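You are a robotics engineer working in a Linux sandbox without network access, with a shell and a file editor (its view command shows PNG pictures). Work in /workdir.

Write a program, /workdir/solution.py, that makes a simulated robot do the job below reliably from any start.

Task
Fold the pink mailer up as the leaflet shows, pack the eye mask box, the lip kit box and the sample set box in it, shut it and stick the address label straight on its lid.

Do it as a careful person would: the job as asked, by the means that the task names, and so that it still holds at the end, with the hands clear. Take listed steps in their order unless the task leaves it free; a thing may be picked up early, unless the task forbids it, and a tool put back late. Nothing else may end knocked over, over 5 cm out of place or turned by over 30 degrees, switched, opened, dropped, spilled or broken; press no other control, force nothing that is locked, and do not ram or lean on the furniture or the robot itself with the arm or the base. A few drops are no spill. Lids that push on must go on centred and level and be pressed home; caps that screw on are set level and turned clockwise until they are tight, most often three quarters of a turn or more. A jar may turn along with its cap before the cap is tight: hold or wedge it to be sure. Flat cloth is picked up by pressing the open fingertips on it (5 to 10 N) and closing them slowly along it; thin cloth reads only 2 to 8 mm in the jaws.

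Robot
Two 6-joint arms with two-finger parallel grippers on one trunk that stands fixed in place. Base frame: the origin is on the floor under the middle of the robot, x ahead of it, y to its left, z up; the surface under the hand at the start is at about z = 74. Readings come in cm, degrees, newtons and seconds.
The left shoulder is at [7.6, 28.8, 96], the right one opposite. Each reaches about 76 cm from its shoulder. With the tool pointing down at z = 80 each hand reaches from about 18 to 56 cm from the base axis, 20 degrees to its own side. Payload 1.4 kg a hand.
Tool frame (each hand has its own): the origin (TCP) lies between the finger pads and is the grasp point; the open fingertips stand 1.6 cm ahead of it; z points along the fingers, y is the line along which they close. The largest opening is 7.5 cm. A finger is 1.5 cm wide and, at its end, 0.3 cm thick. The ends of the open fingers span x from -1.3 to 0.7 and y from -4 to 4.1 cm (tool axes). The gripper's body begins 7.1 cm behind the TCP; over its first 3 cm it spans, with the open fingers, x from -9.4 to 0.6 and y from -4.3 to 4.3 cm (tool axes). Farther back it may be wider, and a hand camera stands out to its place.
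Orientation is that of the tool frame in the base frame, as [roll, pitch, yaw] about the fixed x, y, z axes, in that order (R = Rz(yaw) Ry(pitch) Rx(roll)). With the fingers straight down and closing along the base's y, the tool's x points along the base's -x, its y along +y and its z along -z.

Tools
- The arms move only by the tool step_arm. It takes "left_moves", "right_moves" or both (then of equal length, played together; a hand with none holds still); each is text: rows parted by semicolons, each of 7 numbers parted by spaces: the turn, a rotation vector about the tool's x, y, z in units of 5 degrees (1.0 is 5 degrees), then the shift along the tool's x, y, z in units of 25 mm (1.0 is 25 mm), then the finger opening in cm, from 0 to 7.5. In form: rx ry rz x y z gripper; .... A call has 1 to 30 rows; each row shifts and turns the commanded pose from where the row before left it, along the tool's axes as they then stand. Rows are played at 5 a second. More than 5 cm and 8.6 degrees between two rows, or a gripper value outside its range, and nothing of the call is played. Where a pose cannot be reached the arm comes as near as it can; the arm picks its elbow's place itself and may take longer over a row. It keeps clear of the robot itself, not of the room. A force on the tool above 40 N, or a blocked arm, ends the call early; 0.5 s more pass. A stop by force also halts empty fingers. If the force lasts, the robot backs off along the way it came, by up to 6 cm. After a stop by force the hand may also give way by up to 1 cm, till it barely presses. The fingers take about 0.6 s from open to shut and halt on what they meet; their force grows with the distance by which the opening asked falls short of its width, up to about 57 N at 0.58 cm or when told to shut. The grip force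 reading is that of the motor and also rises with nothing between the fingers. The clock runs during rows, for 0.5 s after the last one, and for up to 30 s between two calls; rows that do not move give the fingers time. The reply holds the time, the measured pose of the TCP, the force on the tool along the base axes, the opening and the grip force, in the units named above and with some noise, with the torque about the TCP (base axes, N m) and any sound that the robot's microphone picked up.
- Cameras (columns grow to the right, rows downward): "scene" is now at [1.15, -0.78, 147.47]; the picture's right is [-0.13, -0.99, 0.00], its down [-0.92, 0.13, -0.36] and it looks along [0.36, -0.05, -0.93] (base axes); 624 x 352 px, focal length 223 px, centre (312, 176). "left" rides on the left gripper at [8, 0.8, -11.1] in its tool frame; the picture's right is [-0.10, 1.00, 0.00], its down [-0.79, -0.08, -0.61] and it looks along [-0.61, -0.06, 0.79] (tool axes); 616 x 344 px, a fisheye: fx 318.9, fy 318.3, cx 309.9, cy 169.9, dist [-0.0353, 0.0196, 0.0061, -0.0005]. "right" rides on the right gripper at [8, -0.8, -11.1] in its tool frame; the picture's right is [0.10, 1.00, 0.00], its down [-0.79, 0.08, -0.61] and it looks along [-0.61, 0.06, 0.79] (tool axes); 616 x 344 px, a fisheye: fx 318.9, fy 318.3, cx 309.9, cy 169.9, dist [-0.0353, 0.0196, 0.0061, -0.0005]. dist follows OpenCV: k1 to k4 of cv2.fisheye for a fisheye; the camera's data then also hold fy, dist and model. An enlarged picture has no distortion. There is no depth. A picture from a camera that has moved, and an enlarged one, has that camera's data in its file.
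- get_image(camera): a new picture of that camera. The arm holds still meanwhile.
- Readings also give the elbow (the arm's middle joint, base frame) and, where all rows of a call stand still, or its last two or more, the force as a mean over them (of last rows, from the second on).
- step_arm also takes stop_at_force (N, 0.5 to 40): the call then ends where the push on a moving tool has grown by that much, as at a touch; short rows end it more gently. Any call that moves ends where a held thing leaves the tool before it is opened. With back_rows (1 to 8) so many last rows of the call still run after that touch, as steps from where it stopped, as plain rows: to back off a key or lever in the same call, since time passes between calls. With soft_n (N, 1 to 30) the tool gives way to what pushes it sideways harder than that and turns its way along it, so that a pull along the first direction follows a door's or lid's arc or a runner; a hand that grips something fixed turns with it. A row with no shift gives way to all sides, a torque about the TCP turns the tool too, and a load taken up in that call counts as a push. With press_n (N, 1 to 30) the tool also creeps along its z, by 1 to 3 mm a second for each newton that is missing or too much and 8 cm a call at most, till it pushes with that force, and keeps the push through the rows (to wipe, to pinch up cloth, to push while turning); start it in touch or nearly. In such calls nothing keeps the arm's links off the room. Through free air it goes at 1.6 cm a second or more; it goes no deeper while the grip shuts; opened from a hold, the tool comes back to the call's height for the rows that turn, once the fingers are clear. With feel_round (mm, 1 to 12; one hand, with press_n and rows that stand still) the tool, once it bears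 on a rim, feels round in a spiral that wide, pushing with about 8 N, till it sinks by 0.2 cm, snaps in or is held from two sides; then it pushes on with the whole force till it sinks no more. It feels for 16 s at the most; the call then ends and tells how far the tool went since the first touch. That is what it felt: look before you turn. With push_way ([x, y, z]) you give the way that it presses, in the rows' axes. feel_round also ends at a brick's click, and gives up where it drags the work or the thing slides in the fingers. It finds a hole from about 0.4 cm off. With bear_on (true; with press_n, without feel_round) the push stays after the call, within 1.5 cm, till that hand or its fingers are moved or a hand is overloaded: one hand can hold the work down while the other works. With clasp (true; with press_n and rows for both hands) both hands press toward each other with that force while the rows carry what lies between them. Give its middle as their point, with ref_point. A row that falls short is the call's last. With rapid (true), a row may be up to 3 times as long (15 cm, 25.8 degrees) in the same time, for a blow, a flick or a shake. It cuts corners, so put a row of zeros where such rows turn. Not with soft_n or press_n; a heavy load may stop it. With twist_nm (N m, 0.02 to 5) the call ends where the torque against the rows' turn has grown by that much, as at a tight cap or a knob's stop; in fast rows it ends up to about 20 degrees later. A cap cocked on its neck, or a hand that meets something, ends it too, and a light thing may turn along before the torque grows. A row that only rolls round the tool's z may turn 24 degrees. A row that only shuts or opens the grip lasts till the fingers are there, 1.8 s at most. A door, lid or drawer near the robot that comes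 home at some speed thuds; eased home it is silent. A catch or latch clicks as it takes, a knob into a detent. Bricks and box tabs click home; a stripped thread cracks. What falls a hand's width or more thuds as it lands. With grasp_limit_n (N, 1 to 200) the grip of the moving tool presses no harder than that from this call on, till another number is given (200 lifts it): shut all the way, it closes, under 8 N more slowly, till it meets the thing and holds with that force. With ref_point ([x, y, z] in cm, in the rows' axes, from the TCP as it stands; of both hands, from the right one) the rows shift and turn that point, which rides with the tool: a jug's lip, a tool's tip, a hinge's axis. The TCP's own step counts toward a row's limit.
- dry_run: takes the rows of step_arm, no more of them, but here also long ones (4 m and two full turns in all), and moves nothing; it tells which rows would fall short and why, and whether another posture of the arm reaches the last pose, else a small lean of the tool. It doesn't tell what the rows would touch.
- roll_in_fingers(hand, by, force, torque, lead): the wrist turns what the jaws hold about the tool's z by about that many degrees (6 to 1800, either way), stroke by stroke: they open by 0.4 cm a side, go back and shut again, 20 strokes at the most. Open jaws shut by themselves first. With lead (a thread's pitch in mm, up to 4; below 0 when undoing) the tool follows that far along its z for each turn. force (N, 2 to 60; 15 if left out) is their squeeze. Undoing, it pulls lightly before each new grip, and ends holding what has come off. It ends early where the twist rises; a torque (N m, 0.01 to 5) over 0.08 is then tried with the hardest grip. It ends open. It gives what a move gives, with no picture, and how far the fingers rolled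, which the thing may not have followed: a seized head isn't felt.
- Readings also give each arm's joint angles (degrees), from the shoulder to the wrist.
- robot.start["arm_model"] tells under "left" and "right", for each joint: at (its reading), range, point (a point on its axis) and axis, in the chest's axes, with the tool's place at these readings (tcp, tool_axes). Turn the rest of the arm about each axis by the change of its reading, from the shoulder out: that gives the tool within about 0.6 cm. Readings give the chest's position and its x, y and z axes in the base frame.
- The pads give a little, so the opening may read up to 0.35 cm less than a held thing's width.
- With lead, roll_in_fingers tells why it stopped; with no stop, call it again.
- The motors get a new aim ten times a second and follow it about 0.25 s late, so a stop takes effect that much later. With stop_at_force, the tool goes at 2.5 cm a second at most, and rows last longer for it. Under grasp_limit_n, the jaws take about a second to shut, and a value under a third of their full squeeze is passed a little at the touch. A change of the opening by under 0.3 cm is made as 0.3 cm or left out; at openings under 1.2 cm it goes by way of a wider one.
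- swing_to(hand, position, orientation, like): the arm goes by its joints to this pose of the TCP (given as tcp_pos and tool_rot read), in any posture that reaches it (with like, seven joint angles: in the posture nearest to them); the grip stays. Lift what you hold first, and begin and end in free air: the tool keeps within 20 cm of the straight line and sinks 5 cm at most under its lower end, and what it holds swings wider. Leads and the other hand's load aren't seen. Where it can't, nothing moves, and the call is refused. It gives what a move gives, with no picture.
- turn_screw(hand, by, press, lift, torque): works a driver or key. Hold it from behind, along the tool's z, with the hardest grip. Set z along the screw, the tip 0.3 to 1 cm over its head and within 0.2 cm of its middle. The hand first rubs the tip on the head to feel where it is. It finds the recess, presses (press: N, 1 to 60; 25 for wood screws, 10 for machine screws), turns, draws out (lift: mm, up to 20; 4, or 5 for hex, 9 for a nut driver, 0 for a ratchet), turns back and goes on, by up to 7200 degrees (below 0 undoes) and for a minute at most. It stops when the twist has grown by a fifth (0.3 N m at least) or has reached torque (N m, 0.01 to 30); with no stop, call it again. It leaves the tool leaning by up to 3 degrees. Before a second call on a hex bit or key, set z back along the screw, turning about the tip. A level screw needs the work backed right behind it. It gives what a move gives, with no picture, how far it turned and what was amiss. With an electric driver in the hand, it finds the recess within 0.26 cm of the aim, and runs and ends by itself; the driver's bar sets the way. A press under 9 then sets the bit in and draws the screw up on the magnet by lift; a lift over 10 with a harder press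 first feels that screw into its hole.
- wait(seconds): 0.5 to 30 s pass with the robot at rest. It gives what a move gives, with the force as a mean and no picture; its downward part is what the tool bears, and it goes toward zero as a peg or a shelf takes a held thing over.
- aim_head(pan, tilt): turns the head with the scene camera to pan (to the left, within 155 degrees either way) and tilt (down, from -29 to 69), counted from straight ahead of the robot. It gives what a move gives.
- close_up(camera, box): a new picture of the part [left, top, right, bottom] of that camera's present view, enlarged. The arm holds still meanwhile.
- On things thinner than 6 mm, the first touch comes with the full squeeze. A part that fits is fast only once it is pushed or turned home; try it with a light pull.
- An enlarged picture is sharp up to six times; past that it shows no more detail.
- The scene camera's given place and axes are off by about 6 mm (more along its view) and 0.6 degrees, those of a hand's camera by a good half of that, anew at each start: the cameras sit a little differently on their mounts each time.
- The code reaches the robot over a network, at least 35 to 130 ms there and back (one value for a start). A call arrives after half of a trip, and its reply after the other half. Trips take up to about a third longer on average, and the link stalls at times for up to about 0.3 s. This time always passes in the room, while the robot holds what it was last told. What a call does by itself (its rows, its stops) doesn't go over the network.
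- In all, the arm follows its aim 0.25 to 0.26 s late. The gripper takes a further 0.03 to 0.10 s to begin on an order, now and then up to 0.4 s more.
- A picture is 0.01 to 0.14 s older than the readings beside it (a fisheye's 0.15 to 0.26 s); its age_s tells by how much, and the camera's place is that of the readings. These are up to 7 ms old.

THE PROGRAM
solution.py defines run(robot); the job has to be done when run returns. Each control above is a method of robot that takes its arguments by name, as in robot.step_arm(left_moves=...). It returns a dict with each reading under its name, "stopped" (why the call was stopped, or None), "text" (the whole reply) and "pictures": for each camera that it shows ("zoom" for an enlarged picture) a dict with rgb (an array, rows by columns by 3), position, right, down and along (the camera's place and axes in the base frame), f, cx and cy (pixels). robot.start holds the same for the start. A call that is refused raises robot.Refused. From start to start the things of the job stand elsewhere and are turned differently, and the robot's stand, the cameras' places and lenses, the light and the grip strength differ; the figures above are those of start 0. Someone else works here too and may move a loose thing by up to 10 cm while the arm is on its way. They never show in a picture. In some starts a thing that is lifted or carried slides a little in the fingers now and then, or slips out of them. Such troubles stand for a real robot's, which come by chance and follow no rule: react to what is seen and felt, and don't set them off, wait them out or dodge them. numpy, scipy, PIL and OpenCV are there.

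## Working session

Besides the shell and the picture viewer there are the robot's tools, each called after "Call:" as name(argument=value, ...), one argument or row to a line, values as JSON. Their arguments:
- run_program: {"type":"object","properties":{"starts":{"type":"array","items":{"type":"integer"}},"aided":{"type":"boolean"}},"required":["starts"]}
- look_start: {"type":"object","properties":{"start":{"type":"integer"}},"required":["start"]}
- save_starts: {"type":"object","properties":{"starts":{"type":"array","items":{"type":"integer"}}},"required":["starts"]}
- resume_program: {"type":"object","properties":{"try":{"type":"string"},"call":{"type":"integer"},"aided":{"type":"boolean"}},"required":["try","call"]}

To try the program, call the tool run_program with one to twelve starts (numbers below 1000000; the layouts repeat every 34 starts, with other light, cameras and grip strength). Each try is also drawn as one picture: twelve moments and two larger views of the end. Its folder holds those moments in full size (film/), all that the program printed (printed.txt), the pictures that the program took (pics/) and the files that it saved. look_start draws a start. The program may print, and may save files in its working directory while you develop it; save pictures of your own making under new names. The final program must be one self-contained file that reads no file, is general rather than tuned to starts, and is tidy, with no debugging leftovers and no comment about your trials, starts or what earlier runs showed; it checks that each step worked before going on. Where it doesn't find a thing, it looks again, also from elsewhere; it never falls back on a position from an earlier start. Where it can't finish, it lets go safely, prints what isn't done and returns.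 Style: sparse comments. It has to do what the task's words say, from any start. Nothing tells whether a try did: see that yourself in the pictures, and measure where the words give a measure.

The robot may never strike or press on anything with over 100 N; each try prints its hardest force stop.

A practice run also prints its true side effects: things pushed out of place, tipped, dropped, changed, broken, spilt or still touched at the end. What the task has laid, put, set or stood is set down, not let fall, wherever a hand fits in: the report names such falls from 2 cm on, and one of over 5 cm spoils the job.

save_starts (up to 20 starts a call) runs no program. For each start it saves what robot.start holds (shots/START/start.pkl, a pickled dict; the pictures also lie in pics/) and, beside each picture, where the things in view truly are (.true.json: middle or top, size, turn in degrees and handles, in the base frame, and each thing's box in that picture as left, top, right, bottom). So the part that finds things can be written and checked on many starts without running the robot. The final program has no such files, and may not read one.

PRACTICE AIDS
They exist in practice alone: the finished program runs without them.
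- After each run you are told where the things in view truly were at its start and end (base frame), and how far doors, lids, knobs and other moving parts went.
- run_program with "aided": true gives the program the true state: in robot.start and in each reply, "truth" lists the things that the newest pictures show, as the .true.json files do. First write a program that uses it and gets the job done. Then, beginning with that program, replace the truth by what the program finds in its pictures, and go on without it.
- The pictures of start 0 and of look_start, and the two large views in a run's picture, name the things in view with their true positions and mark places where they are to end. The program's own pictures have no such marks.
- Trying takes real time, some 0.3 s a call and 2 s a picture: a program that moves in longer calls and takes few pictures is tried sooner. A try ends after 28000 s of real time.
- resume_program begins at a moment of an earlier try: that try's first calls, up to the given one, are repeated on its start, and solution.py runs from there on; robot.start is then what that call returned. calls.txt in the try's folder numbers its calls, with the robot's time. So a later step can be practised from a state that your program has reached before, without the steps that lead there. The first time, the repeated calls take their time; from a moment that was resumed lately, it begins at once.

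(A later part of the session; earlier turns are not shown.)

```bash
cd /workdir && cat src/a_geo.py src/b_arm.py
```

```text
"""Fold the pink mailer, pack the three boxes, shut it and stick on the label."""
import re
from collections import namedtuple

import cv2
import numpy as np
from scipy.optimize import minimize
from scipy.spatial.transform import Rotation

TABLE = 74.0
HANDS = ("left", "right")
X, Y, Z = np.eye(3)
TIP = 1.6 * Z
TRUNK = np.array([16.4, 39.4, 87.5])
DOWN = np.diag([-1.0, 1.0, -1.0])


class Failed(Exception):
    """A step of the job could not be done."""


def V(*a):
    return np.array(a, float)


def unit(v):
    return np.asarray(v, float) / np.linalg.norm(v)


def cs(a):
    return np.cos(np.radians(a)), np.sin(np.radians(a))


def wrap(a, period=360.0):
    return (a + period / 2) % period - period / 2


def turn(v):
    return cv2.Rodrigues(np.radians(np.asarray(v, float)))[0]


def rotvec(R):
    return np.degrees(Rotation.from_matrix(R).as_rotvec())


def rx(a):
    return turn(a * X)


def ry(a):
    return turn(a * Y)


def rz(a):
    return turn(a * Z)


def ori(heading, tilt=0.0, roll=0.0):
    """Fingers tilted from straight down towards the heading, then rolled."""
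    return rz(heading) @ ry(-tilt) @ DOWN @ rz(roll)


def bearing(v):
    return float(np.degrees(np.arctan2(v[1], v[0])))


class Pose(namedtuple("Pose", "p R grip push free", defaults=(None, np.zeros(3), False))):
    """A pose of a hand. push: the force (N) of the fingertips; free: reached by the joints, not in a line."""

    def moved(self, shift):
        return self._replace(p=self.p + shift, push=np.zeros(3))

    def back(self, distance):
        return self.moved(-distance * self.R[:, 2])

    def opened(self, grip):
        return self._replace(grip=grip)

    def pushing(self, push):
        return self._replace(push=push)

    def freely(self):
        return self._replace(free=True)


class Block(namedtuple("Block", "centre R half")):
    """A box in the room."""

    def distance(self, points):
        beyond = np.abs((points - self.centre) @ self.R) - self.half
        return np.linalg.norm(np.maximum(beyond, 0), axis=-1) + np.minimum(beyond.max(-1), 0)


def at(point, R, grip=None, finger=0, push=np.zeros(3)):
    """Pose with a fingertip (finger = +-1) or the middle of both tips at the point."""
    offset = TIP + (finger * grip / 2 * Y if finger else 0)
    return Pose(np.asarray(point, float) - R @ offset, R, grip, push)


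def tool(along, closing):
    """Orientation with the fingers pointing along one direction and the tool's y nearest to the other."""
    z = unit(along)
    x = unit(np.cross(closing, z))
    return np.c_[x, np.cross(z, x), z]


class Arm:
    """Kinematics of one arm, with the errors between its readings and its true pose."""
    USED = [0, 1, 3, 4, 5, 6]
    # joint zeros, mount of the arm, mount of the camera (degrees, cm)
    SPREAD = V(1.2, 1.2, 1.2, 1.8, 1.3, 2.2, .3, .3, .3, .6, .6, .05, .3, .3, .3, .25, .25, .25)
    SAG = V(0, 0.09, 0.15, 0.25, 0.45, 0)
    FRICTION = V(0.3, 0.7, 0.45, 0.45, 0.45, 0.35)
    STIFFNESS = V(1.4, 1.4, 1.4, 0.175, 0.175, 0.175)
    HAND = V(*[(x, y, -8.6, 1.5) for x in (-7.9, -4.4, -0.9) for y in (-3, 0, 3)], (-4.4, 0, -13, 3.3),
             (-4.4, 0, -17, 3.3), (-3, 0, -5, 2.5), (1.5, 0, -13.5, 1), (5, 0, -12.7, 1), (8.5, 0, -12, 1.9))

    def __init__(self, name, start):
        model, chest = start["arm_model"][name], V(*start["chest position"])
        self.name = name
        self.side = 1 if name == "left" else -1
        self.zero = np.array(model["at"])[self.USED]
        self.limits = np.array(model["range"])[self.USED]
        self.points = np.array(model["point"])[self.USED] + chest
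        self.axes = np.array([unit(model["axis"][i]) for i in self.USED])
        self.tcp = model["tcp"] + chest
        u, _, vt = np.linalg.svd(np.array(model["tool_axes"]).T)
        self.tool = u @ vt
        self.error = np.zeros(len(self.SPREAD))
        self.q = self.zero.copy()
        self.read(start)
        self.sync(self.read_p, self.read_R)
        self.grip = float(np.clip(self.opening, 0, 7.5))
        self.adrift = False

    def forward(self, q):
        R, t, points, axes = np.eye(3), np.zeros(3), [], []
        for axis, point, angle in zip(self.axes, self.points, q - self.zero):
            points.append(R @ point + t)
            axes.append(R @ axis)
            Q = turn(axis * angle)
            t = t + R @ (point - Q @ point)
            R = R @ Q
        return R @ self.tcp + t, R @ self.tool, np.array(points), np.array(axes)

    def inverse(self, p, R, q=None, margin=0.0):
        """Joint angles for a pose and how far they miss it."""
        if q is None:
            heading = self.axes[0, 2] * bearing(p - 24 * R[:, 2] - self.points[0])
            q = V(heading, 35, 110, 20, 90, 0)
        for _ in range(40):
            p1, R1, points, axes = self.forward(q)
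            miss = np.r_[p - p1, 20 * cv2.Rodrigues(R @ R1.T)[0].ravel()]
            if np.linalg.norm(miss) < 0.005:
                break
            J = np.r_[np.cross(axes, p1 - points).T, 20 * axes.T]
            step = np.degrees(np.linalg.solve(J.T @ J + 0.3 * np.eye(6), J.T @ miss))
            step *= min(1, 20 / np.abs(step).max())
            q = np.clip(q + step, self.limits[:, 0] + margin, self.limits[:, 1] - margin)
            q[2] = max(q[2], 12)
        return q, float(np.linalg.norm(miss))

    def sag(self, q):
        p, R, points, axes = self.forward(q)
        masses = ((points[1:3].mean(0), 2, 0.9), (points[2:4].mean(0), 3, 1.2),
                  (points[4], 4, 0.4), (p - 11 * R[:, 2], 6, 0.9))
        torque = np.zeros(6)
        for centre, joints, kg in masses:
            torque[:joints] -= 0.098 * kg * np.cross(axes, centre - points)[:joints, 2]
        return self.SAG * (torque - V(0, 7, 0, 0, 0, 0))

    def true_pose(self, q, error=None):
        e = self.error if error is None else error
        p, R = self.forward(q + e[:6] + self.sag(q))[:2]
        Q = turn(e[9:12])
        return self.points[0] + e[6:9] + Q @ (p - self.points[0]), Q @ R

    def joints_for(self, pose, near=None):
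        """Joint readings at which the hand truly has this pose, and by how much it falls short."""
        e, Q = self.error, turn(self.error[9:12])
        p = self.points[0] + Q.T @ (pose.p - self.points[0] - e[6:9])
        q, miss = self.inverse(p, Q.T @ pose.R, None if near is None else near + e[:6], -5.0)
        q = q - e[:6] - self.sag(q)
        return q, miss + np.maximum(0, np.maximum(self.limits[:, 0] + 1.5 - q, q - self.limits[:, 1] + 1.5)).sum()

    def reaches(self, poses):
        q = None
        for pose in poses:
            q, miss = self.joints_for(pose, q)
            if miss > 0.1:
                return False
        return True

    def links(self, q):
        """Spheres (centres, radii) along the forearm, the wrist, the hand, its fingers and its camera."""
        p, R, points, _ = self.forward(q)
        hand = p + V((-3.8, 0, -18.4), (-4.4, 0, -9), (-3, 0, -5), TIP, (0, 0, -14), (8.5, 0, -12)) @ R.T
        ends = ((points[2], 6.0, points[3], 6.0), (points[3], 4.7, points[4], 4.7), (hand[0], 4.3, hand[1], 5.3),
                (hand[2], 3.0, hand[3], 0.0), (hand[4], 1.5, hand[5], 1.5))
        spheres = np.vstack([np.linspace(np.r_[a, r], np.r_[b, s], 7) for a, r, b, s in ends])
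        return spheres[:, :3], spheres[:, 3]

    def hull(self, q):
        """Spheres (centres, radii) that fill the arm from its elbow to the roots of its fingers."""
        p, R, points, _ = self.forward(q)
        arm = np.vstack([np.linspace(points[2], points[3], 6), np.linspace(points[3], points[4], 3)])
        return np.vstack([arm, p + self.HAND[:, :3] @ R.T]), np.r_[np.full(len(arm), 4.0), self.HAND[:, 3]]

    def clearance(self, q, blocks):
        centres, radii = self.hull(q)
        return min([(block.distance(centres) - radii).min() for block in blocks], default=np.inf)

    def gap(self, q, other, other_q):
        (a, r), (b, s) = self.links(q), other.links(other_q)
        return (np.linalg.norm(a[:, None] - b, axis=2) - r[:, None] - s).min()

    def room(self, q):
        """How far the arm stays from the trunk, the table and the ends of its joints' ranges."""
        centres, radii = self.links(q)
        beyond = np.abs(centres) - TRUNK
        trunk = np.linalg.norm(np.maximum(beyond, 0), axis=1) + np.minimum(beyond.max(1), 0) - radii
        table = (centres[:, 2] - radii - TABLE)[np.r_[0:21, 28:35]]
        return min(trunk.min(), table.min(), np.minimum(q - self.limits[:, 0], self.limits[:, 1] - q).min() / 3)

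    def rate(self, poses):
        """The least room along the poses (below zero where they are out of reach), and the joints at each."""
        q, worst, joints = None, np.inf, []
        for pose in poses:
            q, miss = self.joints_for(pose, q)
            worst = min(worst, self.room(q) if miss < 0.1 else -miss)
            joints.append(q)
        return worst, joints

    def read(self, reply):
        self.read_p = V(*reply[self.name + "_tcp_pos"])
        self.read_R = Rotation.from_euler("xyz", reply[self.name + "_tool_rot"], degrees=True).as_matrix()
        self.q = self.inverse(self.read_p, self.read_R, np.array(reply[self.name + "_joint angles"])[self.USED], -5.0)[0]
        self.opening = reply[self.name + "_opening"]
        self.force = V(*reply[self.name + "_contact_force"])

    def sync(self, p, R):
        self.sent = (p, R)
        self.aim = self.inverse(p, R, self.q, -5.0)[0]
        self.lead, self.push = np.zeros(6), np.zeros(3)

    @property
    def pose(self):
        return Pose(*self.true_pose(self.q), self.opening)

    @property
    def goal(self):
        return Pose(*self.true_pose(self.aim), self.grip, self.push)

    def tip(self, finger=0):
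        p, R, opening = self.pose[:3]
        return p + R @ (TIP + finger * opening / 2 * Y)

    def counts(self, way, speed, spin):
        """How many steps each leg of the way takes."""
        legs = zip([self.goal, *way], way)
        return [int(np.ceil(max(np.linalg.norm(b.p - a.p) / speed, np.linalg.norm(rotvec(a.R.T @ b.R)) / spin,
                                np.linalg.norm(b.push - a.push) / 3.5, 0.5) - 0.02)) for a, b in legs]

    def plan(self, way, counts):
        """Evenly spaced steps along the way: joint readings, opening and push."""
        last, q, out = self.goal, self.aim, []
        for pose, count in zip(way, counts):
            pose = pose._replace(grip=last.grip) if pose.grip is None else pose
            if pose.free:
                out += self.travel(q, last.grip, pose)
                last, q = pose, out[-1][0]
                continue
            swing = rotvec(last.R.T @ pose.R)
            for k in np.arange(1, count + 1) / count:
                q, miss = self.joints_for(Pose(last.p + k * (pose.p - last.p), last.R @ turn(k * swing)), q)
                if miss > 3.0:
                    raise Failed(f"the {self.name} hand cannot reach {np.round(pose.p)}")
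                out.append((np.clip(q, self.limits[:, 0] + 1.5, self.limits[:, 1] - 1.5),
                            last.grip + k * (pose.grip - last.grip), last.push + k * (pose.push - last.push)))
            last = pose
        return out

    def travel(self, q, grip, pose):
        """Steps that take the joints straight from q to the pose."""
        end, miss = self.joints_for(pose)
        if miss > 3.0:
            raise Failed(f"the {self.name} hand cannot reach {np.round(pose.p)}")
        end = np.clip(end, self.limits[:, 0] + 1.5, self.limits[:, 1] - 1.5)
        hands = [self.forward(q + k * (end - q))[:2] for k in np.linspace(0, 1, 9)]
        fastest = max(max(np.linalg.norm(b[0] - a[0]) / 3.6, np.linalg.norm(rotvec(a[1].T @ b[1])) / 6.5)
                      for a, b in zip(hands, hands[1:]))
        count = int(8 * fastest) + 1
        return [(q + k * (end - q), grip + k * (pose.grip - grip), np.zeros(3)) for k in np.arange(1, count + 1) / count]

    def rows(self, steps):
        """Rows for step_arm; each joint is led by its friction and by the push that it has to give."""
        out = []
        for q, grip, push in steps:
            p, R, points, axes = self.forward(q)
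            torque = np.cross(axes, p + R @ TIP - points) / 100 @ np.c_[push, self.push]
            give, before = (torque / self.STIFFNESS[:, None]).T
            self.lead = np.clip(self.lead + 4 * (q - self.aim) + give - before, -self.FRICTION, self.FRICTION)
            p, R = self.forward(np.clip(q + self.lead + give, self.limits[:, 0] + 0.5, self.limits[:, 1] - 0.5))[:2]
            p0, R0 = self.sent
            swing, shift = rotvec(R0.T @ R), R0.T @ (p - p0)
            part = 1 / max(1, np.linalg.norm(swing) / 8.5, np.linalg.norm(shift) / 4.9)
            p, R = p0 + part * R0 @ shift, R0 @ turn(part * swing)
            row = np.r_[part * swing / 5, part * shift / 2.5, np.clip(grip, 0, 7.5)]
            out.append(" ".join(f"{x:.4f}" for x in row))
            self.sent, self.aim, self.grip, self.push = (p, R), q, grip, push
        return "; ".join(out)


class Rig:
    """The robot, moved and read in true coordinates."""
    HEAD_SPREAD = V(.45, .45, .7, .45, .45, .45)

    def __init__(self, robot):
        self.robot = robot
        self.left, self.right = (Arm(name, robot.start) for name in HANDS)
        self.arms = {"left": self.left, "right": self.right}
        self.head_error = np.zeros(6)
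        self.scene = robot.start["pictures"]["scene"]
        self.reply = robot.start
        self.clicks = 0

    def call(self, name, **args):
        self.reply = getattr(self.robot, name)(**args)
        for arm in self.arms.values():
            if arm.name + "_tcp_pos" in self.reply:
                arm.read(self.reply)
        return self.reply

    def move(self, ways, speed=3.0, spin=6.5, together=False, **options):
        """Play the ways {arm: [poses]}; speed in cm and spin in degrees a row. together: pose for pose in step."""
        for arm, way in ways.items():
            if arm.adrift and way[0].free:
                self.resync(arm)
        counts = {arm: arm.counts(way, speed, spin) for arm, way in ways.items()}
        if together:
            counts = dict.fromkeys(ways, np.max(list(counts.values()), 0))
        plans = {arm: arm.plan(way, counts[arm]) for arm, way in ways.items()}
        count, done = max(map(len, plans.values())), 0
        plans = {arm: steps + steps[-1:] * (count - len(steps)) for arm, steps in plans.items()}
        while done < count:
            reply = self.play({arm: steps[done:done + 30] for arm, steps in plans.items()}, **options)
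            if "out of reach" in reply["text"]:
                for arm in plans:
                    arm.adrift = True
            if not reply["stopped"]:
                done += 30
                continue
            # A stop sets the commands of both hands to their readings; a hand that was holding takes up its push again.
            idle = {arm: [(arm.aim, arm.grip, arm.push)] * 2 for arm in self.arms.values() if arm not in plans}
            for arm in self.arms.values():
                arm.sync(arm.read_p, arm.read_R)
                arm.adrift = True
            if idle:
                self.play(idle)
            slip = re.search(r"row (\d+)[^:]*: the held thing left", reply["text"])
            if not slip:
                return False
            done += max(int(slip[1]) - 1, 1)
        return True

    def play(self, plans, **options):
        reply = self.call("step_arm", **{arm.name + "_moves": arm.rows(steps) for arm, steps in plans.items()}, **options)
        self.clicks += reply["text"].count("click")
        return reply

    def go(self, arm, *way, **options):
        return self.move({arm: way}, **options)

    def resync(self, arm):
        """Command the present pose outright, since rows only add to a command that is no longer known exactly."""
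        p, R = arm.forward(arm.q)[:2]
        try:
            self.call("swing_to", hand=arm.name, position=p.tolist(), like=np.insert(arm.q, 2, 0).tolist(),
                      orientation=Rotation.from_matrix(R).as_euler("xyz", degrees=True).tolist())
        except self.robot.Refused:
            return
        arm.sync(p, R)
        arm.adrift = False

    def hand_view(self, arm):
        return View(self.call("get_image", camera=arm.name)["pictures"][arm.name], self, arm)

    def scene_view(self, centre=None, half=None):
        """The whole scene, or an enlargement that spans half (cm) to each side of the centre."""
        if centre is None:
            self.scene = self.call("get_image", camera="scene")["pictures"]["scene"]
            return View(self.scene, self)
        whole = View(self.scene, self)
        reach = self.scene["f"] * half / ((centre - whole.eye) @ whole.axes[2]) * whole.size / whole.size[0]
        middle = np.clip(whole.px(centre), reach, whole.size - reach)
        box = np.r_[middle - reach, middle + reach].astype(int).tolist()
        return View(self.call("close_up", camera="scene", box=box)["pictures"]["zoom"], self)
```

```bash
cd /workdir && cat src/c_view.py src/d_model.py src/e_fit.py
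```

```text
class View:
    """A picture with its camera's corrected pose."""

    def __init__(self, pic, rig, arm=None):
        self.pic, self.rig, self.arm = pic, rig, arm
        self.rgb = cv2.GaussianBlur(pic["rgb"].astype(np.float32), (0, 0), 0.8) + 6
        self.light = np.log(self.rgb[..., 1])
        self.red = np.log(self.rgb[..., 0]) - self.light
        self.blue = np.log(self.rgb[..., 2]) - self.light
        self.size = V(*self.rgb.shape[1::-1])
        self.given = V(*pic["position"]), np.array([pic["right"], pic["down"], pic["along"]], float)
        if arm:
            self.q, self.opening = arm.q, arm.opening
            self.mount = (self.given[0] - arm.read_p) @ arm.read_R, self.given[1] @ arm.read_R
        self.place()

    def pose(self, error):
        if not self.arm:
            eye, axes = self.given
            return eye + error[:3] @ axes, turn(error[3:]).T @ axes
        p, R = self.arm.true_pose(self.q, error)
        return p + R @ (self.mount[0] + error[12:15]), self.mount[1] @ turn(error[15:]).T @ R.T

    def place(self, error=None, slip=np.zeros(6)):
        """Set the camera's pose from the calibration and a small slip of this one picture."""
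        if error is None:
            error = self.arm.error if self.arm else self.rig.head_error
        eye, axes = self.pose(error)
        self.eye, self.axes = eye + slip[:3], axes @ turn(slip[3:]).T

    def pose_jacobian(self, error):
        eye, axes = self.pose(error)
        moved = [self.pose(error + 0.1 * e) for e in np.eye(len(error))]
        return np.array([np.r_[p - eye, rotvec(a.T @ axes)] for p, a in moved]).T / 0.1

    def px(self, points):
        d, pic = (np.asarray(points, float) - self.eye) @ self.axes.T, self.pic
        if pic.get("model") == "fisheye":
            r = np.hypot(d[..., 0], d[..., 1]) + 1e-9
            t = np.arctan2(r, d[..., 2])
            scale = t * np.polyval(np.r_[pic["dist"][::-1], 1], t * t) / r
        else:
            scale = 1 / np.maximum(d[..., 2], 1e-3)
        return d[..., :2] * scale[..., None] * (pic["f"], pic.get("fy", pic["f"])) + (pic["cx"] - 0.5, pic["cy"] - 0.5)

    def rays(self, px):
        pic = self.pic
        d = (np.asarray(px, float) + 0.5 - (pic["cx"], pic["cy"])) / (pic["f"], pic.get("fy", pic["f"]))
        depth = np.ones(d.shape[:-1])
        if pic.get("model") == "fisheye":
            r = t = np.linalg.norm(d, axis=-1) + 1e-9
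            for _ in range(6):
                t = r / np.polyval(np.r_[pic["dist"][::-1], 1], t * t)
            depth = r / np.tan(t)
        return np.concatenate([d, depth[..., None]], -1) @ self.axes

    def on_level(self, px, z):
        rays = self.rays(px)
        return self.eye + rays * ((z - self.eye[2]) / np.minimum(rays[..., 2:], -1e-6))

    def sees(self, points, border=3):
        px = self.px(points)
        ahead = (points - self.eye) @ self.axes[2] > 2
        return ahead & (px > border).all(-1) & (px < self.size - 1 - border).all(-1)

    def sample(self, image, px):
        px = px.astype(np.float32)
        return cv2.remap(image, px[..., 0], px[..., 1], cv2.INTER_LINEAR, borderMode=cv2.BORDER_REPLICATE)

    def gradient(self, points, normal):
        """How the picture's coordinate along each normal grows as the point moves."""
        return np.stack([((self.px(points + 0.01 * e) - self.px(points - 0.01 * e)) * normal).sum(-1) / 0.02
                         for e in np.eye(3)], -1)


# The blank in flat coordinates: u along the floor, v towards the lid, z up from the table.
CARD = 0.3
WALL = 6.3


def _panels():
    ear = [(8.98, 6.25), (14.1, 6.25), (14.42, 6.6), (14.42, 10.4), (12.0, 11.72), (8.98, 11.98)]
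    wing = [(8.18, 12.4), (9.3, 12.7), (10.4, 13.35), (11.5, 14.35), (12.5, 15.7), (13.5, 17.3),
            (13.5, 21.25), (8.18, 23.0)]
    tuck = [(7.72, 23.64), (7.72, 27.3), (7.55, 28.1), (7.1, 28.75), (6.5, 29.17), (5.7, 29.32)]

    def flip(outline, a, b=1):
        return [(a * u, b * v) for u, v in outline]

    def both(outline):
        return outline + flip(outline, -1)[::-1]

    # name: parent, point on the crease, its axis, outline
    out = {"floor": (None, (0, 0), (1, 0), both([(9.33, -5.9), (9.33, 5.9)])),
           "front": ("floor", (0, -5.9), (-1, 0),
                     both([(9.0, -5.9), (9.0, -12.12), (1.05, -12.12), (0.85, -11.5), (0.35, -11.1)])),
           "back": ("floor", (0, 5.9), (1, 0), both([(9.0, 5.9), (9.0, 12.19)])),
           "lid": ("back", (0, 12.19), (1, 0), both([(8.18, 12.19), (8.18, 23.64)])),
           "tuck": ("lid", (0, 23.64), (1, 0), both(tuck))}
    for side, k in (("R", 1), ("L", -1)):
        for name, parent, u, outline in (
                ("outer", "floor", 9.33, [(9.33, -6.0), (15.63, -6.0), (15.63, 6.0), (9.33, 6.0)]),
                ("top", "outer" + side, 15.63, [(15.63, -5.6), (16.31, -5.6), (16.31, 5.6), (15.63, 5.6)]),
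                ("inner", "top" + side, 16.31, [(16.31, -5.6), (22.42, -5.3), (22.42, 5.3), (16.31, 5.6)]),
                ("earF", "front", 8.98, flip(ear, 1, -1)), ("earB", "back", 8.98, ear), ("wing", "lid", 8.18, wing)):
            out[name + side] = (parent, (u * k, 0), (0, -k), flip(outline, k))
    return out


PANELS = _panels()
NAMES = list(PANELS)


def _carries():
    """carries[i, j]: the crease of panel i moves panel j."""
    out = np.eye(len(NAMES), dtype=bool)
    for j, name in enumerate(NAMES[1:], 1):
        out[:, j] |= out[:, NAMES.index(PANELS[name][0])]
    return out


def _layout():
    ids = np.full((1000, 1000), -1, np.int8)
    for i, name in enumerate(NAMES):
        mask = np.zeros(ids.shape, np.uint8)
        cv2.fillPoly(mask, [np.round((np.array(PANELS[name][3]) + (25, 15)) * 320).astype(np.int32)], 1, shift=4)
        ids[mask > 0] = i
    return ids


CARRIES = _carries()
LAYOUT = _layout()


def panel_at(uv):
    cell = np.clip(np.round((uv + (25, 15)) * 20), 0, 999).astype(int)
    return LAYOUT[cell[..., 1], cell[..., 0]]


def _edge_samples(step=0.6):
    """Rows of: panel, u, v, outward direction, the panel across the crease or -1."""
    rows = []
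    for i, name in enumerate(NAMES):
        outline = np.array(PANELS[name][3])
        for a, b in zip(outline, np.roll(outline, -1, 0)):
            count = max(1, int(np.linalg.norm(b - a) / step))
            normal = unit([(b - a)[1], (a - b)[0]])
            for t in (np.arange(count) + 0.5) / count:
                p = a + (b - a) * t
                out = normal if panel_at(p - 0.15 * normal) == i else -normal
                other = int(panel_at(p + 0.12 * out))
                joined = other >= 0 and (PANELS[NAMES[other]][0] == name or PANELS[name][0] == NAMES[other])
                rows.append((i, *p, *out, other if joined else -1))
    return np.array(rows)


EDGES = _edge_samples()


class Mailer:
    """Pose of the mailer's floor and the angles of its creases."""

    def __init__(self, R, t, angles=None):
        self.R, self.t = R, np.array(t, float)
        self.angles = {**dict.fromkeys(NAMES[1:], 0.0), **(angles or {})}
        frames = {"floor": (self.R, self.t)}
        self.pivots, self.axes = np.zeros((2, len(NAMES), 3))
        for i, name in enumerate(NAMES[1:], 1):
            parent, point, axis, _ = PANELS[name]
            pivot, Q = V(*point, CARD / 2), turn(V(*axis, 0) * self.angles[name])
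            R, t = frames[parent]
            frames[name] = R @ Q, t + R @ (pivot - Q @ pivot)
            self.pivots[i], self.axes[i] = R @ pivot + t, R @ V(*axis, 0)
        self.Rs, self.ts = (np.array(part) for part in zip(*frames.values()))

    @classmethod
    def lying(cls, x, y, yaw, angles=None):
        return cls(rz(yaw), V(x, y, TABLE), angles)

    def __call__(self, u, v, z=0.0):
        return self.t + self.R @ V(u, v, z)

    def __getitem__(self, crease):
        return self.angles[crease]

    def local(self, points):
        return (np.asarray(points) - self.t) @ self.R

    @property
    def yaw(self):
        return bearing(self.R[:, 0])

    def bent(self, **angles):
        return Mailer(self.R, self.t, {**self.angles, **angles})

    def on(self, panel, u, v, z=CARD / 2):
        i = NAMES.index(panel)
        return self.Rs[i] @ V(u, v, z) + self.ts[i]

    def blocks(self, *panels):
        out = []
        for name in panels:
            outline = np.array(PANELS[name][3])
            low, high = outline.min(0), outline.max(0)
            out.append(Block(self.on(name, *(low + high) / 2), self.Rs[NAMES.index(name)], V(*(high - low) / 2, CARD / 2)))
        return out

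    def first_hit(self, eye, points, skip=None):
        """Along the rays from the eye through the points: the nearest panel and its range (1 at the point)."""
        start = np.einsum("kji,kj->ki", self.Rs, eye - self.ts)
        way = (points - eye) @ self.Rs
        reach = (CARD / 2 - start[:, None, 2]) / np.where(np.abs(way[..., 2]) < 1e-6, 1e-6, way[..., 2])
        hit = panel_at(start[:, None, :2] + reach[..., None] * way[..., :2]) == np.arange(len(NAMES))[:, None]
        if skip is not None:
            hit[skip, np.arange(len(points))] = False
        reach = np.where(hit & (reach > 0), reach, np.inf)
        best = reach.min(0)
        return np.where(np.isfinite(best), reach.argmin(0), -1), best


Matches = namedtuple("Matches", "panel points normal offset scale tried")


def edge_matches(view, m, reach):
    """The model's visible edges and how far from them (px) the picture shows them, within reach (cm)."""
    k = EDGES[:, 0].astype(int)
    Rs, ts = m.Rs[k], m.ts[k]
    facing = np.sign(((view.eye - ts) * Rs[:, :, 2]).sum(1))
    points = np.einsum("nij,nj->ni", Rs, np.c_[EDGES[:, 1:3], CARD / 2 * (1 + facing)]) + ts
    outward = np.einsum("nij,nj->ni", Rs[:, :, :2], EDGES[:, 3:5])
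    sight = points - view.eye
    dist = np.linalg.norm(sight, axis=1)
    across = np.cross(sight, np.cross(outward, Rs[:, :, 2]))
    across *= (np.sign((across * outward).sum(1)) / (np.linalg.norm(across, axis=1) + 1e-9))[:, None]
    ok = view.sees(points) & (np.abs((Rs[:, :, 2] * sight).sum(1)) > 0.12 * dist)
    ok &= m.first_hit(view.eye, points - 0.15 * outward, k)[1] > 1 - 0.25 / dist
    ok &= np.maximum(*[m.first_hit(view.eye, points + s * across, k)[0] for s in (0.35, 0.7)]) < 0
    if not ok.any():
        return None
    k, points, across, dist = k[ok], points[ok], across[ok], dist[ok]
    px = view.px(points)
    along = view.px(points + 0.1 * np.cross(outward, Rs[:, :, 2])[ok]) - px
    normal = along[:, ::-1] * (1, -1) / (np.linalg.norm(along, axis=1)[:, None] + 1e-9)
    normal *= np.sign((normal * (view.px(points + 0.1 * across) - px)).sum(1))[:, None]
    scale = view.pic["f"] / dist
    span = np.clip(reach * scale, 2.5, 45)[:, None]
    steps = np.arange(-int(span.max()) - 6, int(span.max()) + 7)
    line = px[:, None] + steps[None, :, None] * normal[:, None]
    red, light = view.sample(view.red, line), view.sample(view.light, line)
    inside = (line > 0).all(2) & (line < view.size - 1).all(2)
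    s = steps[4:-4]
    slope = red[:, 3:-5] - red[:, 5:-3]
    good = (red[:, :-8] - red[:, 8:] > 0.14) & (np.abs(light[:, :-8] - light[:, 8:]) < 0.45)
    good &= (np.abs(s) <= span) & inside[:, :-8] & inside[:, 8:]
    score = np.where(good, slope * np.exp(-0.5 * (s / span) ** 2), 0)
    row, j = np.arange(len(k)), np.clip(score.argmax(1), 1, len(s) - 2)
    a, b, c = slope[row, j - 1], slope[row, j], slope[row, j + 1]
    found = (score[row, j] > 0.03) & (b >= a) & (b >= c)
    offset = s[j] + np.clip(0.5 * (a - c) / np.minimum(a - 2 * b + c, -1e-6), -0.5, 0.5)
    return Matches(k[found], points[found], normal[found], offset[found], scale[found], len(k))


def fingertip(view, k):
    """Where a hand's camera shows the end of an open finger against the pink card, or None."""
    p, R = view.arm.true_pose(view.q)
    x, y = np.round(view.px(p + R @ V(0.6, k * 3.9, 1.62))).astype(int) - 28
    patch = cv2.resize(view.rgb[y:y + 56, x:x + 56, 0], None, fx=4, fy=4, interpolation=cv2.INTER_CUBIC)
    finger, ground = np.percentile(patch[-24:], 15), np.median(patch[:40])
    if np.percentile(view.red[y:y + 20, x + 8:x + 48], 5) < 0.15:
        return None
    count, labels, stats, _ = cv2.connectedComponentsWithStats((patch < (finger + ground) / 2).astype(np.uint8))
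    if count < 2 or ground < 1.7 * finger:
        return None
    rows, columns = np.nonzero(labels == 1 + stats[1:, cv2.CC_STAT_AREA].argmax())
    top = rows.min()
    end = columns[rows < top + 12]
    around = patch[max(0, top - 40):max(1, top - 12), max(0, end.min() - 24):end.max() + 24]
    if top < 30 or rows.max() < len(patch) - 1 or np.ptp(end) > 48 or around.min() < 0.8 * ground:
        return None
    return V(x, y) + (V(end.mean(), top) - 1.5) / 4


def calibrate_camera(arm, views):
    """Fit the hand camera's mount to the fingertips: the arm's errors and their information matrix."""
    info = np.diag(arm.SPREAD ** -2.0)
    seen = {k: [px for px in (fingertip(view, k) for view in views) if px is not None] for k in (-1, 1)}
    seen = {k: np.median(px, 0) for k, px in seen.items() if px}
    if not seen:
        return arm.error, info

    def misses(error):
        views[0].place(error)
        p, R = arm.true_pose(views[0].q, error)
        return np.concatenate([views[0].px(p + R @ V(0.6, k * 3.9, 1.62)) - px for k, px in seen.items()])

    miss = misses(arm.error)
    J = np.stack([misses(arm.error + 0.1 * e) - miss for e in np.eye(len(info))], 1) / 0.1
    info = info + J.T @ J
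    return arm.error - np.linalg.solve(info, J.T @ miss), info


Fit = namedtuple("Fit", "mailer share count spread")


def fit_mailer(views, start, shift=1.5, spin=4.0, free=None, priors=None, lift=0.0,
               reaches=(2.5, 1.8, 1.2, 0.8, 0.5, 0.35)):
    """Fit the mailer's pose and its free creases {name: spread} to the views.

    With priors {arm or None: (mean, information)}, the calibration of those cameras is fitted too.
    """
    free, priors = free or {}, priors or {}
    creases = [NAMES.index(name) for name in free]
    slips = [V(.1, .1, .1, .2, .2, .2) if view.arm else V(.03, .03, .03, .02, .02, .02) for view in views]
    spread = np.r_[shift, shift, 0.03 + lift, 0.1 + 4 * lift, 0.1 + 4 * lift, spin, list(free.values()), np.concatenate(slips)]
    own, first, blocks = 6 + len(free), len(spread), {}
    for key, (mean, _) in priors.items():
        blocks[key], first = slice(first, first + len(mean)), first + len(mean)
    info, x = np.zeros((first, first)), np.zeros(first)
    info[:len(spread), :len(spread)] = np.diag(spread ** -2.0)
    for key, block in blocks.items():
        info[block, block] = priors[key][1]
    camera = [view.pose_jacobian(priors[view.arm][0]) if view.arm in priors else None for view in views]

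    def state():
        for i, view in enumerate(views):
            error = priors[view.arm][0] + x[blocks[view.arm]] if view.arm in priors else None
            view.place(error, x[own + 6 * i:own + 6 * i + 6])
        angles = {name: start[name] + change for name, change in zip(free, x[6:])}
        return Mailer(turn(x[3:6]) @ start.R, start.t + x[:3], {**start.angles, **angles})

    for reach in reaches:
        m, rows, offsets, scales, tried = state(), [], [], [], 0
        for i, view in enumerate(views):
            e = edge_matches(view, m, reach)
            if not e or not len(e.panel):
                continue
            g = view.gradient(e.points, e.normal)
            J = np.zeros((len(g), len(x)))
            J[:, :6] = np.c_[g, np.radians(np.cross(e.points - m.t, g))]
            for j, c in enumerate(creases):
                J[:, 6 + j] = np.radians(np.cross(e.points - m.pivots[c], g) @ m.axes[c]) * CARRIES[c, e.panel]
            J[:, own + 6 * i:own + 6 * i + 6] = moved = -np.c_[g, np.radians(np.cross(e.points - view.eye, g))]
            if camera[i] is not None:
                J[:, blocks[view.arm]] = moved @ camera[i]
            rows.append(J)
            offsets.append(e.offset)
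            scales.append(e.scale)
            tried += e.tried
        if not rows:
            return Fit(start, 0.0, 0, dict(free))
        J, offset, scale = np.vstack(rows), np.concatenate(offsets), np.concatenate(scales)
        step = np.zeros(len(x))
        for _ in range(6):
            weight = 1 / (1 + ((offset - J @ step) / np.maximum(0.35 * reach * scale, 1.2)) ** 2) ** 2
            weight /= 1.5 ** 2 + (0.12 * scale) ** 2
            H = J.T @ (J * weight[:, None]) + info
            step = np.linalg.solve(H, J.T @ (weight * offset) - info @ x)
        x += step
    m = state()
    for key, block in blocks.items():
        if key:
            key.error = priors[key][0] + x[block]
        else:
            views[0].rig.head_error = priors[key][0] + x[block]
    close = int((np.abs(offset - J @ step) < np.maximum(1.5, 0.15 * scale)).sum())
    return Fit(m, close / tried, close, dict(zip(free, np.sqrt(np.diag(np.linalg.inv(H)))[6:])))


class Plan:
    """The view warped onto a level plane, as seen from straight above."""

    def __init__(self, view, z, x_range, y_range, step):
        xs, ys = np.arange(*x_range, step), np.arange(*y_range, step)
        self.origin, self.step = V(xs[0], ys[0]), step
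        self.points = np.stack([*np.meshgrid(xs, ys), np.full((len(ys), len(xs)), z)], -1)
        self.seen = view.sees(self.points, 1)
        px = view.px(self.points)
        self.red, self.blue, self.light = (view.sample(image, px) for image in (view.red, view.blue, view.light))

    def xy(self, cell):
        return self.origin + self.step * np.asarray(cell, float)


def table_colour(view):
    plan = Plan(view, TABLE, (25, 60), (-45, 30), 1.0)
    grey = plan.seen & (np.abs(plan.red) < 0.2) & (np.abs(plan.blue) < 0.25) & (plan.light > 4.2)
    return [np.median(image[grey]) for image in (plan.red, plan.blue, plan.light)]


def find_blank(view):
    """Coarse pose of the flat blank and the share of it that shows pink."""
    plan = Plan(view, TABLE + CARD, (-10, 100), (-65, 70), 0.5)
    red, blue, light = table_colour(view)
    pink = plan.seen & (plan.red - red > 0.2) & (plan.red - red < 0.9) & (plan.blue - blue > -0.08)
    bare = plan.seen & ~pink & (plan.light > light - 0.5)
    evidence = pink.astype(np.float32) - bare
    grid = np.stack(np.meshgrid(*[np.arange(-31, 31.1, 0.5)] * 2), -1)
    best = (-np.inf,)
    for yaw in range(-180, 180, 3):
        shape = (panel_at(grid @ rz(yaw)[:2, :2]) >= 0).astype(np.float32)
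        _, score, _, cell = cv2.minMaxLoc(cv2.matchTemplate(evidence, shape, cv2.TM_CCORR))
        best = max(best, (score / shape.sum(), *(plan.xy(cell) + 31), yaw))
    return Mailer.lying(*best[1:]), best[0]
```

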